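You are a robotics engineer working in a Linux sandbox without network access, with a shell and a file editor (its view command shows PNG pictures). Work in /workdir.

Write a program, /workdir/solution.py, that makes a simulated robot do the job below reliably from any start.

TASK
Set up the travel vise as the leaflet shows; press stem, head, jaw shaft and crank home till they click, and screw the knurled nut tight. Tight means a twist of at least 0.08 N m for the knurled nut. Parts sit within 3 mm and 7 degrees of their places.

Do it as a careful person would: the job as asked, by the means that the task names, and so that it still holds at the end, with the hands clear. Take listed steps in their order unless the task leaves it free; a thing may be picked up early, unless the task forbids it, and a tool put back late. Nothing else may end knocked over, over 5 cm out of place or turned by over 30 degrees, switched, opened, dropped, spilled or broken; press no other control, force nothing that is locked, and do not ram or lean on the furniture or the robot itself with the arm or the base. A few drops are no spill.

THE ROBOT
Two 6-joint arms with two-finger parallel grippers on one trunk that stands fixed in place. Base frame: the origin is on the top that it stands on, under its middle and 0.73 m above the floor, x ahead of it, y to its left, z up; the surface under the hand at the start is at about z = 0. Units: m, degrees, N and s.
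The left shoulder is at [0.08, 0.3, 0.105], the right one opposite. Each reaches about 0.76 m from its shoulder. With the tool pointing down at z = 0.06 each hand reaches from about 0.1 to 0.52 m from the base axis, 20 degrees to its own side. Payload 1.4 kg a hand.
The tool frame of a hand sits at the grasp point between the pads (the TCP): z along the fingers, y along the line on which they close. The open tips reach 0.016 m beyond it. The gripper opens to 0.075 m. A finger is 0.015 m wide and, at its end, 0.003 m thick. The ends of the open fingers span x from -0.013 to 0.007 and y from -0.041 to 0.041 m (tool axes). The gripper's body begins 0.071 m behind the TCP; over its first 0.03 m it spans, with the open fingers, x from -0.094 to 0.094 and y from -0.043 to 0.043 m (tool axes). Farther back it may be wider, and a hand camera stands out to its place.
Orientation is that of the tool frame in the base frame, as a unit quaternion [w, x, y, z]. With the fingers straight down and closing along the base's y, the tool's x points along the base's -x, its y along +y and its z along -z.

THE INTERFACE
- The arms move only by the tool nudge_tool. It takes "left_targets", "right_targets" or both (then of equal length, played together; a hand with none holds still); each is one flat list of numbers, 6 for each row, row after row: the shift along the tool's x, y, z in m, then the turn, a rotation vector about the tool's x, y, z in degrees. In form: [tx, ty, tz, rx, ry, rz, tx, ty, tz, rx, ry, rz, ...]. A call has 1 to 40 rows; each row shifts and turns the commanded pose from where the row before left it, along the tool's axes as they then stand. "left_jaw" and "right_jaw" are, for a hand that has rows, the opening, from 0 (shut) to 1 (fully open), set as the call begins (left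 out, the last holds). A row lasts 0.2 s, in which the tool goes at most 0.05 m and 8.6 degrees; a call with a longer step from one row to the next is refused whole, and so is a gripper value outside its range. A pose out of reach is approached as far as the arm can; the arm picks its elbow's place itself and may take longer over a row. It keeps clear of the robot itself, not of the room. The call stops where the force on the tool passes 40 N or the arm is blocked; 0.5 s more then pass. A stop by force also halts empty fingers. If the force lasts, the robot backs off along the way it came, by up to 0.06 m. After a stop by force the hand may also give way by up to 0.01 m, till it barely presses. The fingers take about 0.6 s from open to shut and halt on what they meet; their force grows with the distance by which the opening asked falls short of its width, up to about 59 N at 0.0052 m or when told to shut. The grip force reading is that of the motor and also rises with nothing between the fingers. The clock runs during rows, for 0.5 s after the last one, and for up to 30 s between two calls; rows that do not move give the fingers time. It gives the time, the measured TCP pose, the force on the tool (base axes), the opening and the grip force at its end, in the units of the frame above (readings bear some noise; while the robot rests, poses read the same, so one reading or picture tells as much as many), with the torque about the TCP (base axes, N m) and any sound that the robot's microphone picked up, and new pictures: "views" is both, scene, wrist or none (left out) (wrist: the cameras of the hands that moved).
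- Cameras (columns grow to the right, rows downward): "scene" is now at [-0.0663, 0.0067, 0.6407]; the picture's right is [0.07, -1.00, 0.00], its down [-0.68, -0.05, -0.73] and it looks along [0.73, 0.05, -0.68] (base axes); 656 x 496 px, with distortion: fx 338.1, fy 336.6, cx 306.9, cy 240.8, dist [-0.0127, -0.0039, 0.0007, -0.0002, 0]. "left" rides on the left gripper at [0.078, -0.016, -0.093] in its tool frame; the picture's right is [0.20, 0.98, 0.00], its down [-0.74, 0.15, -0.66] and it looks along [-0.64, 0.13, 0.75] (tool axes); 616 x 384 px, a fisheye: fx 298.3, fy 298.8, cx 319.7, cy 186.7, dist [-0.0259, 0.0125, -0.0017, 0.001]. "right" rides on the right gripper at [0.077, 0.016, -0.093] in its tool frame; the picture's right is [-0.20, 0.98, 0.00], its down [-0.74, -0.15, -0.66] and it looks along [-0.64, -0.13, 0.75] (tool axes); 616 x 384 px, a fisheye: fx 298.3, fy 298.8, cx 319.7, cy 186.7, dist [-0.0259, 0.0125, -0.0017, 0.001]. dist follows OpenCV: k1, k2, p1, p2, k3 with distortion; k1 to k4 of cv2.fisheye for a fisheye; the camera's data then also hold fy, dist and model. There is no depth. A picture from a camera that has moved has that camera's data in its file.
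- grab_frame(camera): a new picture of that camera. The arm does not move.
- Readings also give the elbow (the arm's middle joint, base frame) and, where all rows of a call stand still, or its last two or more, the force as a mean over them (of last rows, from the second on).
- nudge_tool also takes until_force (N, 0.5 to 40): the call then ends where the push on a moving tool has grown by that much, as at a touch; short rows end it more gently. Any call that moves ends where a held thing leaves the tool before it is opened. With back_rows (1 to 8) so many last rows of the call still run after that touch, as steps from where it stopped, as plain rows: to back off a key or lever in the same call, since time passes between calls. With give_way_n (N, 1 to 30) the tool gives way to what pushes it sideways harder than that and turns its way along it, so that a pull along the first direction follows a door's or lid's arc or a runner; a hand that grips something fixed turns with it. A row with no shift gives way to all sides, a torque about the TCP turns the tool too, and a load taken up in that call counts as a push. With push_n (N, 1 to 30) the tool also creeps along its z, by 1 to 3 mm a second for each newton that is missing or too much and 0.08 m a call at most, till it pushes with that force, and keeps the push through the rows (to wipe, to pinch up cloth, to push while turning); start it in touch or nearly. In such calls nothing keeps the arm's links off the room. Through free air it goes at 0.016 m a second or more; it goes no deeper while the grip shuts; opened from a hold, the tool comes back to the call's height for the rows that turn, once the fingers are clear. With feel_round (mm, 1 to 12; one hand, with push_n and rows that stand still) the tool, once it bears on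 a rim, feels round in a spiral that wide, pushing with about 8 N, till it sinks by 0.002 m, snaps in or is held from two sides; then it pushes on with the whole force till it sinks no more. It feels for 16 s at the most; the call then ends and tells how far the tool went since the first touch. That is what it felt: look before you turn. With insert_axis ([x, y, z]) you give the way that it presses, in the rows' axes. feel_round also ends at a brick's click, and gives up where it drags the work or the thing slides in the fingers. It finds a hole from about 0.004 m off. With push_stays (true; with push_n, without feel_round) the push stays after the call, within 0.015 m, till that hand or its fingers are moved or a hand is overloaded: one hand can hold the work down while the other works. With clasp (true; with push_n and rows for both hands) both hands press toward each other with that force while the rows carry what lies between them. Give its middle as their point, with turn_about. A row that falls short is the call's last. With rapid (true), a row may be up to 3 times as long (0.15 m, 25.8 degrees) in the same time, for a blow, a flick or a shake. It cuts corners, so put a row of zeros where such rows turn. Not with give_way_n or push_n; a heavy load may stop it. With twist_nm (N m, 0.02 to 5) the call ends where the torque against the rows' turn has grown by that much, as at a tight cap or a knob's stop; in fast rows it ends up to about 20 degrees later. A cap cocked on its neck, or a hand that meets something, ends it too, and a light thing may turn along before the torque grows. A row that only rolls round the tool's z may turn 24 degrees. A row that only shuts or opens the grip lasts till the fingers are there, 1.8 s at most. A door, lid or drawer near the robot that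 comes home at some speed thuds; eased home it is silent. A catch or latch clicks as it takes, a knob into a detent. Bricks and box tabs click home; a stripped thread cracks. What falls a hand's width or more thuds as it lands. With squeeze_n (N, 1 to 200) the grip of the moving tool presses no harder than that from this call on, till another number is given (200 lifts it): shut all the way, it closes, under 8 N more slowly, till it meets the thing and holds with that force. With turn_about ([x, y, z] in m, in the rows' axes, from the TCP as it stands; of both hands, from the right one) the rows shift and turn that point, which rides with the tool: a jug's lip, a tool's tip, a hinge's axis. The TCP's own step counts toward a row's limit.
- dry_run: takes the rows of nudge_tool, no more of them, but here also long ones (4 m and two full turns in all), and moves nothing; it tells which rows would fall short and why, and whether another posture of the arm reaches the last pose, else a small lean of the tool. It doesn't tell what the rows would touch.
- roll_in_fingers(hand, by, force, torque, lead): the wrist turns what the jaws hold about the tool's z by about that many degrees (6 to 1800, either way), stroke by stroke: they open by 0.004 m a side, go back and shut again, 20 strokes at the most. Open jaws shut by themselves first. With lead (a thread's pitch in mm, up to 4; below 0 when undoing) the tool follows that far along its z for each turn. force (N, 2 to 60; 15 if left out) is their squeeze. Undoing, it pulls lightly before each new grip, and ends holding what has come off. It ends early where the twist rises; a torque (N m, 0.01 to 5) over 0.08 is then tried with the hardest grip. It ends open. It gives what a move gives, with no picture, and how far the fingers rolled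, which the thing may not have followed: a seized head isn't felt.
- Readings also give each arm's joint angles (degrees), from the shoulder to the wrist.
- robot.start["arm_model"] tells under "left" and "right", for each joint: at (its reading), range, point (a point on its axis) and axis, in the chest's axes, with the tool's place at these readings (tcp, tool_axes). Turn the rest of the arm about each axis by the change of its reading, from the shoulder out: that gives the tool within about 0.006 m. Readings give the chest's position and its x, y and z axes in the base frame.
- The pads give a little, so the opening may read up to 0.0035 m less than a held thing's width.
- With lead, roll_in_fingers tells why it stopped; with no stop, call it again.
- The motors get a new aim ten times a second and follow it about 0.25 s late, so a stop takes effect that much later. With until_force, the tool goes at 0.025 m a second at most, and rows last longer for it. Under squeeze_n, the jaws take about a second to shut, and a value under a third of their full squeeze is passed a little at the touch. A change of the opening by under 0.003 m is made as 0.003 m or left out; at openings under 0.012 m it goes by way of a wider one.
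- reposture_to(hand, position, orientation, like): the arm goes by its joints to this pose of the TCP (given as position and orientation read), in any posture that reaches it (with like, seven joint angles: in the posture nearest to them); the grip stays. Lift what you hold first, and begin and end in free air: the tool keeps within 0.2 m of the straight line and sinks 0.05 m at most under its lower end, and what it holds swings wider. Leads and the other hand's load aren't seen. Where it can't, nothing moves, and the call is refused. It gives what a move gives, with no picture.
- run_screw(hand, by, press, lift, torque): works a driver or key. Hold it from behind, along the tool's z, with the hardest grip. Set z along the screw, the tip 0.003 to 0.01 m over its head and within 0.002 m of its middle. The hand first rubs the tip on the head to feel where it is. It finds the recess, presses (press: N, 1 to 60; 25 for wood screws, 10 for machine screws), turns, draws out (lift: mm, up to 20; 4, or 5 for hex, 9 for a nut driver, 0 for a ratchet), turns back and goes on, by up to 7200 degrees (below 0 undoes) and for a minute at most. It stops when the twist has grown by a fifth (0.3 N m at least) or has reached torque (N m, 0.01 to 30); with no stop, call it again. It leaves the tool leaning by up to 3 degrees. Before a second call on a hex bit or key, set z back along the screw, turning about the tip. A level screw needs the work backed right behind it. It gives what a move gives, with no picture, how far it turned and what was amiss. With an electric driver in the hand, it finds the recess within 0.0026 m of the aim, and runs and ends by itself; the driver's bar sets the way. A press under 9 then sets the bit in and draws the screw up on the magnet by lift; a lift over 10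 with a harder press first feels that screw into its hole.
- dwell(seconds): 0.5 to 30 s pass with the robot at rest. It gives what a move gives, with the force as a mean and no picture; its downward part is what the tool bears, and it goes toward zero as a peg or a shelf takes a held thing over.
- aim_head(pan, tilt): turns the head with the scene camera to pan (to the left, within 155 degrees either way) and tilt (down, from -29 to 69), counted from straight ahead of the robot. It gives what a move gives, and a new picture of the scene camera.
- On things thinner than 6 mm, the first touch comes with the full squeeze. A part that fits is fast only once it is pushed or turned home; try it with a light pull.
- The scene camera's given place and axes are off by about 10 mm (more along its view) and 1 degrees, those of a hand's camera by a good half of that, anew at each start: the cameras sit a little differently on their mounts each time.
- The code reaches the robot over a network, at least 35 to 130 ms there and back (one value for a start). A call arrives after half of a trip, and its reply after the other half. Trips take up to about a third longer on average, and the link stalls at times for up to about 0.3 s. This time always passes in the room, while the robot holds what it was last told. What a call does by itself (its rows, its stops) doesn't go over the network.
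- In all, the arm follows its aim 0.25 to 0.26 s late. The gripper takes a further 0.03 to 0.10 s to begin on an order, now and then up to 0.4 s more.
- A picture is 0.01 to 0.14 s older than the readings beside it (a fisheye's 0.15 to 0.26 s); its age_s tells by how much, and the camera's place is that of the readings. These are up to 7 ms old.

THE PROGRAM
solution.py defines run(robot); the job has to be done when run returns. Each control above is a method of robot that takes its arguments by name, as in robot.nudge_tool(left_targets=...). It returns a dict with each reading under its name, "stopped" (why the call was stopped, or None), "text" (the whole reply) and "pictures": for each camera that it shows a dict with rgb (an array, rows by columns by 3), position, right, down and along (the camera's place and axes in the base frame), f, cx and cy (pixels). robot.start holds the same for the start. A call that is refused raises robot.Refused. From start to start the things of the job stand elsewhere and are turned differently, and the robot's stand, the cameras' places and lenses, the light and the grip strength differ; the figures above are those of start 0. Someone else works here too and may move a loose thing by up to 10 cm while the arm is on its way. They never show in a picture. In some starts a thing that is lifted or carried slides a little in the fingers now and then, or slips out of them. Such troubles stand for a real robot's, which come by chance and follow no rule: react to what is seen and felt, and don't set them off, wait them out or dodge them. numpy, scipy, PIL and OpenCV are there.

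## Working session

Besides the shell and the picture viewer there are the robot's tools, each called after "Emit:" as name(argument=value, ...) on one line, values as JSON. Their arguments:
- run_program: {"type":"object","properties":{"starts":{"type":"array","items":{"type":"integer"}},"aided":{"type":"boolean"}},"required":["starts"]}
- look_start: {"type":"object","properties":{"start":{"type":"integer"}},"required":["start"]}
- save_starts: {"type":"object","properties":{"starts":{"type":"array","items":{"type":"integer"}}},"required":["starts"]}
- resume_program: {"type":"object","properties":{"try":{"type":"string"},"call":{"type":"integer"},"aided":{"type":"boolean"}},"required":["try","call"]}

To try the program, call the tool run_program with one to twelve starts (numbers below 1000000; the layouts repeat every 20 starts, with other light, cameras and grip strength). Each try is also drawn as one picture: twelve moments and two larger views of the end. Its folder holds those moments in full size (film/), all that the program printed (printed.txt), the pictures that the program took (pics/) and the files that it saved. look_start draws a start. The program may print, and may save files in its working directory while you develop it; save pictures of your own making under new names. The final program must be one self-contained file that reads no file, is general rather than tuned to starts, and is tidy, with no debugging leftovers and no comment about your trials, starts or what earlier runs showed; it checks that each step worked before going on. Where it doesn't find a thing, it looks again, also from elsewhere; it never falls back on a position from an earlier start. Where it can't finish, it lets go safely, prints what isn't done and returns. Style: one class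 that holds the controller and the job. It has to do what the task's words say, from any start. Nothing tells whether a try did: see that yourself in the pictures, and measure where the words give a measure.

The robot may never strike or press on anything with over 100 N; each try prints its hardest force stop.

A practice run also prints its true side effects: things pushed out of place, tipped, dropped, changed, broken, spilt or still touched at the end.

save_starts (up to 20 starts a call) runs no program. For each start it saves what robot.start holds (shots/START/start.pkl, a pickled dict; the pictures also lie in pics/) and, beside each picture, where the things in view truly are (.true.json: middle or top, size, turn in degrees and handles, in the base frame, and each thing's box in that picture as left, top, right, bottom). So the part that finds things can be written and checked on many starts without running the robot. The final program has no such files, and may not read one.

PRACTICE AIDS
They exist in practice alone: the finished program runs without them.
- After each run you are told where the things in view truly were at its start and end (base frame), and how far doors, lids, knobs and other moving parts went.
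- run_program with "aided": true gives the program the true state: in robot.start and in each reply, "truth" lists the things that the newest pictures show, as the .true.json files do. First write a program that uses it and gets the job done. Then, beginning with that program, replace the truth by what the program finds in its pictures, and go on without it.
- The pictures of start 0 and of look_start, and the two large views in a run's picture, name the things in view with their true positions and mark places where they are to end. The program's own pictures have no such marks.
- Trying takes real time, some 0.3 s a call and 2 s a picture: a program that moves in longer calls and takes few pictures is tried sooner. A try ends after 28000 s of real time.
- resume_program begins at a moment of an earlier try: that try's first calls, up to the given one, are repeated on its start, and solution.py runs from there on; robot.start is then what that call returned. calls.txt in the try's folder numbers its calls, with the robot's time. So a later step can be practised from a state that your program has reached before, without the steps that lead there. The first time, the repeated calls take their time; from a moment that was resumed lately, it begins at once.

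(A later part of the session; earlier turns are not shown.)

```bash
cd /workdir && sed -n 1880,2375p solution.py
```

```text
        pads, droop = adjoint(grip @ shift(PAD)), 6 if name == 'pedestal' else 1.5
        self.attach(name, hand, inverse(grip @ shift(miss)), pads @ spread(droop, [0.8, 0.4, 0.8]) @ pads.T)
        self.arms[hand].burden = WEIGHTS.get(name, 0.3)
        if not self.entered(name):
            self.glide(hand, shift(LIFT * Z) @ self.world(hand), 0.006)
        self.check_hold(hand, name)
        return True

    def check_hold(self, hand, name):
        """Looks how a part sits in the fingers; if it does not show as it should, it may have slid or swung far."""
        pads = adjoint(inverse(self.things[name].local) @ shift(PAD))
        for loose in (spread(0, 0), spread([4, 12, 4], [5, 0.5, 5]), spread([4, 30, 4], [6, 0.5, 6])):
            if self.arms[hand].opening < 1 * MM:
                raise RuntimeError(f'the {name} slipped out of the fingers')
            self.loosen(name, pads @ loose @ pads.T)
            if self.look(hand, name).seen[name] is not False:
                return
        raise RuntimeError(f'the {name} does not sit in the fingers as it should')

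    def let_go(self, hand, extra=0.016):
        width = self.arms[hand].opening
        self.set_jaw(hand, width + 0.006)
        self.set_jaw(hand, width + extra)

    def lower(self, name, tool, heights):
        """Lowers a held part through heights over a pose of the tool until it bears, and lets go of it."""
        hand = self.things[name].parent
        for height in heights:
            self.glide(hand, shift(height * Z) @ tool, gain=0)
            if self.world(hand)[2, 3] - tool[2, 3] - height > 3.5 * MM:
                break
        self.arms[hand].burden = 0
        self.glide(hand, shift(-2 * MM * Z) @ self.world(hand), gain=0)
        reached = self.world(name)
        self.let_go(hand)
        self.lay(name, reached, 3, 2)
        self.staged[name].append(carry(reached, MODELS[name].middle))
        self.things[name].rough = True
        self.withdraw(hand)

    def put(self, name, place):
        """Sets a held part down on the table."""
        hand = self.things[name].parent

        def tool(height):
            return shift(height * Z) @ place @ inverse(self.things[name].local)
        self.travel(hand, tool(LIFT))
        self.settle(hand, tool(0.012), 1.5 * MM)
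        self.check_hold(hand, name)
        self.settle(hand, tool(0.006), 1.5 * MM)
        self.lower(name, tool(0), np.arange(4, -9, -1.5) * MM)
        if name not in self.fumbled:
            self.things[name].rough = False
            if not self.look(hand, name).seen[name]:
                self.things[name].rough = True
                self.fumbled.add(name)

    def set_down(self, name, overturn=False):
        """Puts a held part on a free place of the table, however it sits in the fingers; if need be it is let go
        leaning, a little above the table, or right where it is. To overturn it, it is laid on another of its sides."""
        self.fumbled.add(name)
        hand, (places, costs) = self.things[name].parent, self.stages(name)
        arm, obstacles = self.arms[hand], self.obstacles(hand, (other_hand(hand),)) + self.clutter()
        alike, unusual = places[:, 2, :3] @ self.world(name)[2, :3], overturned(name, places[:, 2, :3])
        costs = costs + np.sqrt(unusual) / 2 + (20 * (alike > 0.95) * (unusual > 5) if overturn else -2 * alike)
        leans = np.vstack([self.random.normal(size=(len(places), 3)) * [k, k, 0] for k in range(0, 36, 3)])
        drops = np.maximum(self.random.uniform(-0.03, 0.025, len(leans)), 0)
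        places = np.tile(places, (12, 1, 1))
        costs = np.tile(costs, 12) + np.linalg.norm(leans, axis=1) / 8 + drops / 0.01
        places[:, :3, :3] = Rotation.from_rotvec(leans * DEG).as_matrix() @ places[:, :3, :3]
        places[:, 2, 3] = 0.005 + drops - (places[:, 2, :3] @ HULLS[name].T).min(1)
        tools, opening = places @ inverse(self.things[name].local), arm.opening + 0.016
        costs += sum(self.strain(hand, t) for t in (tools, shift(LIFT * Z) @ tools, tools @ shift(-HOVER * Z)))

        def roomy(k):
            q = angles_for(arm.base, np.array([tools[k], shift(LIFT * Z) @ tools[k], tools[k] @ shift(-HOVER * Z)]))
            return self.clearance(hand, q, opening, obstacles, floor=0.003) > 0.004
        for k in itertools.islice((k for k in np.argsort(costs)[:np.isfinite(costs).sum()] if roomy(k).all()), 3):
            path = self.way_to(hand, angles_for(arm.base, shift(LIFT * Z) @ tools[k]), None)
            if path:
                self.follow(hand, path, None)
                self.settle(hand, shift(0.006 * Z) @ tools[k], 1.5 * MM)
                break
        spheres = hand_balls(hand, opening)
        room = min(carry(self.world(name), HULLS[name])[:, 2].min() + 0.012,
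                   (carry(self.world(hand), spheres[:, :3])[:, 2] - spheres[:, 3]).min() + 2 * MM)
        self.lower(name, self.world(hand), -np.arange(0, room, 2 * MM))

    def haul(self, name):
        """Lifts a part out of a corner and sets it down in the open, or on another side if it lay there already."""
        overturn = self.room_on_table(name, self.world(name)[None], False)[0] > 0.012
        hand, grip, opening, handle = self.plan_haul(name)
        if self.reach_for(hand, name, grip, opening):
            self.set_jaw(hand, 0, squeeze_n=40)
            self.attach(name, hand, shift(-carry(inverse(grip), handle) * Y) @ inverse(grip), np.zeros((6, 6)))
            self.loosen(name, adjoint(shift(handle)) @ spread(10, 3) @ adjoint(shift(handle)).T)
            self.arms[hand].burden = WEIGHTS.get(name, 0.3)
            if self.arms[hand].opening < 1 * MM:
                raise RuntimeError(f'the {name} escaped the fingers')
            self.glide(hand, shift(LIFT * Z) @ self.world(hand), 0.006)
            self.look(hand, name)
            self.set_down(name, overturn)

    def fetch(self, name, aside=False):
        """Takes a part with a grip in which it can go to its seat, or only puts it aside. Gives the move."""
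        for k in range(8):
            self.find(name)
            move = self.move = self.plan(name, aside)
            if move is None and (k > 4 or self.entered(name)):
                break
            if move is None:
                self.haul(name)
            elif self.pick(name, move):
                if move.seat is not None:
                    return move
                self.put(name, move.place)
                if aside:
                    return move
        raise RuntimeError(f'the {name} could not be taken')

    # ------------------------------------------------------------ fitting

    def offset(self, name, seat):
        """Where the mouth of a part is, from its place when the part sits in its seat."""
        fit = FITS[name]
        return carry(inverse(self.world(fit.parent) @ seat) @ self.world(name), fit.mouth) - fit.mouth

    def depth(self, name, seat):
        """How far a part still has to go."""
        return -self.offset(name, seat) @ FITS[name].way

    def entered(self, name, lead=2 * MM):
        """Whether a part is in its place in the vise, at least by a lead."""
        fit = FITS.get(name)
        return bool(fit and fit.parent in self.done and -0.01 < self.depth(name, fit.seats[0]) < fit.travel - lead
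                    and np.linalg.norm(np.cross(self.offset(name, fit.seats[0]), fit.way)) < 6 * MM)

    def holding(self, name, seat, depth, aside=0 * X, wiggle=0):
        """The tool's pose that holds a part at this depth before its seat; wiggles tip and turn it about its mouth."""
        fit = FITS[name]
        tip = turn(turn(fit.way, 145 * wiggle)[:3, :3] @ Y, 2 * (wiggle > 0)) @ turn(fit.way, (0, 2, -2)[wiggle % 3])
        return (self.world(fit.parent) @ seat @ shift(fit.mouth + aside - depth * fit.way) @ tip @ shift(-fit.mouth)
                @ inverse(self.things[name].local))

    def pushing(self, hand, tool, force):
        """The command that holds a pose and pushes with a force at the pads."""
        return self.command_for(hand, tool) + self.give(hand, self.angles(hand), force, PAD)

    def push(self, hand, tool, force, rows=2):
        """Holds a pose and pushes; a hand that steadies the vise pushes back."""
        aims = {hand: self.pushing(hand, tool, force)}
        if self.steady_aim is not None:
            aims[self.helper] = self.steady_aim + self.give(self.helper, self.angles(self.helper), -force, PAD)
        rows = max(rows, *(int(np.abs(aim - self.arms[h].aim).max() / (3 * DEG)) + 1 for h, aim in aims.items()))
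        self.drive({h: np.linspace(self.arms[h].aim, aim, rows + 1)[1:] for h, aim in aims.items()})

    def way(self, name):
        return self.world(FITS[name].parent)[:3, :3] @ FITS[name].way

    def feed(self, name, seat, until, step, most):
        """Moves a held part on toward its seat. Where it catches, the push grows to a force and it is wiggled."""
        hand, force, stalls, depth = self.things[name].parent, 0, 0, self.depth(name, seat)
        while depth > until and stalls < (2 if depth < HOME else most + 2):
            self.push(hand, self.holding(name, seat, depth - step, wiggle=max(stalls - 2, 0)), force * self.way(name))
            if depth - self.depth(name, seat) > 0.8 * MM:
                depth, stalls, force = self.depth(name, seat), 0, max(force - 0.5, 0)
            else:
                stalls, force = stalls + 1, min(force + 1, most)
        return depth

    def seek(self, name, seat, until):
        """Rubs a held part round the mouth of its place in a growing spiral, till it drops in."""
        hand, fit, depth = self.things[name].parent, FITS[name], self.depth(name, seat)
        middle, radius, offset = 0 * X, 1.5 * MM, self.offset(name, seat)
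        for angles in np.arange(0, 10 * 360, 30).reshape(-1, 4):
            lead, roll = min(depth, self.depth(name, seat)) - 2 * MM, 3 * np.sin(angles[0] * 0.4 * DEG)
            tools = [self.holding(name, seat @ turn(fit.way, roll), lead, middle + radius * aside)
                     for aside in around(fit.way, Y, angles)]
            self.drive({hand: [self.pushing(hand, tool, self.way(name)) for tool in tools]})
            before, offset = offset, self.offset(name, seat)
            aside = offset - (offset @ fit.way) * fit.way
            if self.depth(name, seat) < max(until, depth - 2.5 * MM) or np.linalg.norm(aside) > 6 * MM:
                return
            middle = middle - 0.3 * aside
            radius += (0.25 if np.linalg.norm(offset - before) > 1.5 * MM else 0.7) * MM
            if radius > 0.013:
                return

    def centre(self, name, seat):
        """Takes into the filter that the mouth of a held part is in its place."""
        fit = FITS[name]
        sideways = (np.eye(3) - np.outer(fit.way, fit.way)) / (0.6 * MM)
        rows = sideways @ np.c_[-skew(fit.mouth), np.eye(3)]
        self.loosen(name, spread(0, 1.5))
        self.update(self.relative(name, fit.parent), rows.T @ rows, -rows.T @ sideways @ self.offset(name, seat))

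    def watch(self, name, seat, slope, across):
        """Brings the free hand's camera to where it sees a held part and its place."""
        hand, fit = other_hand(self.things[name].parent), FITS[name]
        mouth = carry(self.world(fit.parent) @ seat, fit.mouth - fit.travel * fit.way)
        points = mouth + 0.014 * np.array([Z, -Z, Z / 2, -Z / 2, X / 2, -X / 2, Y / 2, -Y / 2])
        spots = MODELS[name].spots[np.linalg.norm(MODELS[name].spots - fit.mouth, axis=1) < 0.025]
        points = np.vstack([points, carry(self.world(name), spots[::len(spots) // 8 + 1])])
        if self.aim_camera(hand, points, name, 0.22, slope, across):
            self.helper = hand

    def brace(self, name, seat):
        """Grips the vise with the free hand, to push back against a part that goes in from the side."""
        hand, part, fit = BRACING[name].hand, BRACING[name].part, FITS[name]
        grips, step = GRIPS[part], self.handling(part, self.world(part)[None], 0 * X)
        way, tools = self.world(fit.parent)[:3, :3] @ fit.way, self.world(part) @ grips.poses
        costs = step.costs[0, HANDS.index(hand)] + grips.costs + 3 * np.abs(tools[:, 2, 1]) + tools[:, :3, 2] @ way
        costs[np.abs(grips.widths - BRACING[name].width * MM) > MM] = np.inf
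        for margin, k in itertools.product((0.018, 0.008), np.argsort(costs)[:min(np.isfinite(costs).sum(), 30)]):
            holder = [(solids, shift(depth * way) @ place, margin)
                      for solids, place in self.arm_solids(other_hand(hand)) for depth in (0, self.depth(name, seat))]
            opening = self.passable(part, hand, grips, k, tools[k], 0 * X, holder)
            if opening:
                break
        else:
            raise RuntimeError(f'no hold on the {part} was found')
        self.helper = hand
        if not (self.reach_for(hand, part, grips.poses[k], opening) and self.shut(hand, grips.widths[k])):
            raise RuntimeError(f'the {part} could not be held')
        self.steady_aim = self.arms[hand].aim
        self.loosen('pedestal', table_spread(self.world('pedestal'), 0 * X, 0.5, 0.7, 0.1))

    def dismiss(self):
        """The helping hand lets go of the vise, if it holds it, and goes away."""
        hand, bracing = self.helper, self.steady_aim is not None
        self.helper = self.steady_aim = None
        if bracing:
            self.let_go(hand)
            self.loosen('pedestal', table_spread(self.world('pedestal'), 0 * X, 1, 1.5, 0.1))
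            self.withdraw(hand)
            self.look(hand)
        if hand:
            self.park(hand)

    def align(self, name, seat, distances):
        """Brings a held part in line with its place, a little short of it, till new pictures change nothing."""
        hand, travel = self.things[name].parent, FITS[name].travel
        for distance in distances:
            self.settle(hand, self.holding(name, seat, travel + distance))
            before = self.holding(name, seat, travel)
            self.check_hold(hand, name)
            if self.helper:
                self.look(self.helper)
            if distance == distances[-1] and gap(before, self.holding(name, seat, travel))[0] < 0.6 * MM:
                break

    def engage(self, name, seat):
        """Starts a held part into its place; after a miss it draws back and is looked at from another side."""
        hand, fit = self.things[name].parent, FITS[name]
        inside = fit.travel - (2 if name == 'nut' else 5) * MM
        for across in around(Z, self.world(fit.parent)[:3, 3] - self.world(EYES[hand])[:3, 3], (0, 50, -50)):
            if name not in BRACING:
                self.watch(name, seat, 0.45, across)
            self.align(name, seat, (0.012, 0.005, 0.005, 0.005))
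            self.settle(hand, self.holding(name, seat, fit.travel + 0.004), 0.6 * MM)
            for distance in (3, 2, 1, 0):
                self.glide(hand, self.holding(name, seat, fit.travel + distance * MM), gain=0.4)
            if self.feed(name, seat, inside, 2.5 * MM, 2) > inside:
                self.seek(name, seat, inside)
                self.feed(name, seat, inside, 2.5 * MM, 4)
            self.check_hold(hand, name)
            if name == 'nut':
                inside = min(inside, self.depth(name, seat) - 2 * MM)
            if self.start_thread(seat) if name == 'nut' else self.entered(name, 3.5 * MM):
                return self.centre(name, seat)
            self.push(hand, self.holding(name, seat, fit.travel + 0.006), 0 * X)
        raise RuntimeError(f'the {name} did not go in')

    def strength(self, hand, way):
        """The hardest push along a way before the command leads the hand too far or the fingers slide."""
        give = self.give(hand, self.angles(hand), way, PAD)
        return min(STRONGEST, 23.5 * DEG / np.abs(give).max())

    def press(self, name, seat):
        """Pushes a part home with a growing force, until it clicks."""
        hand, way, depth = self.things[name].parent, self.way(name), self.depth(name, seat)
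        most = min(self.strength(pusher, way) for pusher in (hand, self.helper) if pusher)
        for k, force in enumerate(np.minimum(np.arange(6, 40, 2), most)):
            depth = max(min(depth, self.depth(name, seat) + force * FLEX), 0)
            self.push(hand, self.holding(name, seat, depth - 2 * MM, wiggle=max(k - 5, 0)), force * way, 3)
            if name in self.clicked:
                break
        self.push(hand, self.holding(name, seat, 0 if name in self.clicked else depth), 0 * X, 5)
        if name not in self.clicked:
            raise RuntimeError(f'the {name} did not click')

    def slide(self, name, seat):
        """Takes a collar down the stem until it bears."""
        hand, depth = self.things[name].parent, self.feed(name, seat, 0, 5 * MM, 9)
        if depth > HOME:
            raise RuntimeError(f'the {name} jammed')
        self.push(hand, self.holding(name, seat, depth - 2 * MM), 4 * self.way(name))

    def stroke(self, seat):
        """The angles from a seat of the nut, clockwise, between which the hand that holds it can turn."""
        hand, angles = self.things['nut'].parent, np.arange(0, 101, 10)
        obstacles, ends = self.obstacles(hand, self.done), []
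        for sign in (-1, 1):
            tools = np.array([self.holding('nut', seat @ turn(-Z, sign * a), FITS['nut'].travel) for a in angles])
            rooms = self.clearance(hand, angles_for(self.arms[hand].base, tools), 0.028, obstacles)
            ends.append(sign * angles[np.cumprod((self.strain(hand, tools) < np.inf) & (rooms > 5 * MM))[1:].sum()])
        if ends[1] - ends[0] < SHORTEST_STROKE:
            raise RuntimeError('the wrist cannot turn the nut in this grip')
        return ends

    def swing(self, seat, angle, depth, force=0):
        """Turns the hand about the stud to an angle from a seat of the nut, and pushes. Gives the twist it meets."""
        hand, start = self.things['nut'].parent, -heading(inverse(self.world('head') @ seat) @ self.world('nut'))
        angles = np.linspace(start, angle, int(abs(angle - start) / 7) + 3)[1:]
        tools = [self.holding('nut', seat @ turn(-Z, a), depth) for a in angles]
        self.drive({hand: [self.pushing(hand, tool, -force * Z) for tool in tools]})
        return self.now[hand + '_ft_torque'][2]

    def start_thread(self, seat):
        """Turns the nut back and then on, and tries it with a light pull."""
        self.dismiss()
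        for angle, force in zip(self.stroke(seat), (2, 4)):
            self.swing(seat, angle, self.depth('nut', seat) - 1.5 * MM, force)
        self.swing(seat, angle, self.depth('nut', seat), 1)
        depth = self.depth('nut', seat)
        self.swing(seat, angle, depth + 2 * MM, -3)
        if self.depth('nut', seat) < depth + 2.2 * MM and self.entered('nut', 0):
            return True
        for angle in (angle, 0):
            self.swing(seat, angle, FITS['nut'].travel + 0.006)
        return False

    def screw(self, seat):
        """Turns the nut down stroke by stroke, until the fingers slip on it with more twist than makes it tight.
        A first stroke with open fingers tells the wrist's own friction; the last turn takes the head's play back."""
        hand, (first, last), height = self.things['nut'].parent, self.stroke(seat), 2 * MM
        idle, twists = [], []
        while len(twists) < 200:
            self.push(hand, self.world(hand), 0 * X)
            self.set_jaw(hand, 0.028)
            self.swing(seat, first, height)
            self.settle(hand, self.holding('nut', seat @ turn(-Z, first), height), 0.7 * MM, 4)
            if idle and not self.shut(hand, 0.018, 34 if len(twists) < 140 else 50):
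                self.lose('nut')
                raise RuntimeError('the nut did not stay on the stud')
            angles = np.arange(first + 20, last + 1, 20)
            if not idle:
                idle = [self.swing(seat, angle, height) for angle in angles]
                continue
            for angle in angles:
                twists.append(self.swing(seat, angle, height, 1.5 * (len(twists) < 40)) - np.mean(idle))
                recent = np.sort(twists[-5:])
                if len(recent) == 5 and recent[2] > TIGHT and recent[4] > 1.4 * TIGHT:
                    self.swing(seat, angle - 6, height)
                    return
        raise RuntimeError('the nut did not come tight')

    def insert(self, name, seat):
        """Brings a held part to its seat in the vise, or on from where it sits. A stem that sticks, or is held too
        much from the side, is left to drop in before it is pressed."""
        hand, fit, entered = self.things[name].parent, FITS[name], self.entered(name)
        if not entered:
            self.travel(hand, self.holding(name, seat, fit.travel + 0.012))
        if name in BRACING:
            for slope, across in () if entered else ((0.9, 0 * X), (0.1, self.way(name))):
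                self.watch(name, seat, slope, across)
                self.align(name, seat, (0.012, 0.007))
            self.brace(name, seat)
        if not entered:
            self.engage(name, seat)
        if name not in BRACING:
            self.dismiss()
        if name == 'nut':
            self.screw(seat)
        elif fit.clicks:
            stuck = self.feed(name, seat, 0, 5 * MM, 3) > 2 * HOME
            if name != 'stem' or entered or not stuck and steep(name, self.world(hand)):
                self.press(name, seat)
        else:
            self.slide(name, seat)

    def leave(self, name, depth):
        """Lets go of a part at a depth before its seat, and looks at it. True if it shows."""
        hand, fit = self.things[name].parent, FITS[name]
        self.push(hand, self.world(hand), 0 * X)
        self.let_go(hand)
        self.arms[hand].burden = 0
        loose = spread(3, 1 + (1 if name in self.clicked else 3) * np.abs(fit.way))
        self.attach(name, fit.parent, fit.seats[0] @ shift(-depth * fit.way), loose)
        self.withdraw(hand)
        self.dismiss()
        return self.look(hand, name).seen[name]

    # ------------------------------------------------------------ the job

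    def lose(self, name):
        """Notes that a part has to be looked for anew, and that it may lie in any way."""
        if self.things[name].parent in HANDS:
            self.arms[self.things[name].parent].burden = 0
        self.last_places[name] = carry(self.world(name), MODELS[name].middle)
        self.forget(name)
        self.fumbled.add(name)

    def recover(self):
        """Frees the hands after a step has failed, and makes the grip that it failed in less welcome."""
        if self.move:
            self.spurn(self.move)
            self.move = None
        for hand in HANDS:
            name = self.held(hand)
            if name and self.arms[hand].opening < 1 * MM:
                self.lose(name)
                self.withdraw(hand)
            elif name and self.entered(name, 3.5 * MM):
                self.fumbled.add(name)
                if not self.leave(name, self.depth(name, FITS[name].seats[0])):
                    self.lose(name)
            elif name:
                back = -0.015 * self.way(name) if self.entered(name, -0.01) else 0 * X
                self.glide(hand, shift(back) @ self.world(hand), 0.004, gain=0)
                self.dismiss()
                self.set_down(name)
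        self.dismiss()

    def set_pedestal(self):
        """Clears a site that both hands can work at, and puts the pedestal there."""
        for name in LOOKS:
            if name not in self.things:
                self.find(name)
        for name in FITS:
            spheres = np.c_[carry(self.world(name), LOAD_BALLS[name][:, :3]), LOAD_BALLS[name][:, 3]]
            if self.things[name].parent is None and distance_to(WORK_ROOM, self.site, spheres) < 0:
                self.fetch(name, aside=True)
        self.put('pedestal', self.fetch('pedestal').place)
        self.find('pedestal')
        if np.greater(gap(self.world('pedestal'), self.site), (0.02, 10)).any():
            raise RuntimeError('the pedestal does not stand where it was put')

    def sits(self, name):
        """Whether a part is down in its seat; in doubt, it is looked at from the side."""
        if not self.entered(name, FITS[name].travel - 2 * MM):
            hand = self.visit(carry(self.world(name), LOAD_BALLS[name][:8, :3]), name, 0.17, 0.3)
            if hand:
                self.loosen(name, spread(1, 0.5 + 2 * np.abs(FITS[name].way)))
                self.look(hand, name)
        return self.entered(name, FITS[name].travel - 2.7 * MM)

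    def mount(self, name):
        """Puts a part into the vise, and makes sure that it has clicked or that it sits there."""
        fit = FITS[name]
        self.find('pedestal')
        for _ in range(2):
            if name not in self.clicked:
                self.insert(name, fit.seats[self.fetch(name).seat])
                if not self.leave(name, HOME * (fit.clicks and name not in self.clicked)) and name not in self.clicked:
                    self.lose(name)
                    self.find(name)
            if name in self.clicked or not fit.clicks and self.sits(name):
                return
            self.fumbled.add(name)
        raise RuntimeError(f'the {name} does not sit in its place')

    def attempt(self, action, *arguments, tries=10):
        """Tries a step until it works."""
        for _ in range(tries):
            try:
                self.recover()
                action(*arguments)
                self.move = None
                return True
            except Exception as trouble:
                print(f'trouble: {trouble}')
        return False

    def clear_hands(self):
        for hand in HANDS:
            if self.held(hand):
                self.let_go(hand)
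                self.lose(self.held(hand))
            self.park(hand)

    def build(self):
        """Does the job, step by step."""
        self.attempt(self.overview)
        for name in ('pedestal', *FITS):
            if not (self.attempt(self.mount, name) if name in FITS else self.attempt(self.set_pedestal)):
                break
            self.done.append(name)
            print(f'the {name} is in place')
        self.attempt(self.clear_hands, tries=3)
        undone = [name for name in ('pedestal', *FITS) if name not in self.done]
        print(f'not done: {", ".join(undone)}' if undone else 'the vise is set up')


def run(robot):
    ViseBuilder(robot).build()
```

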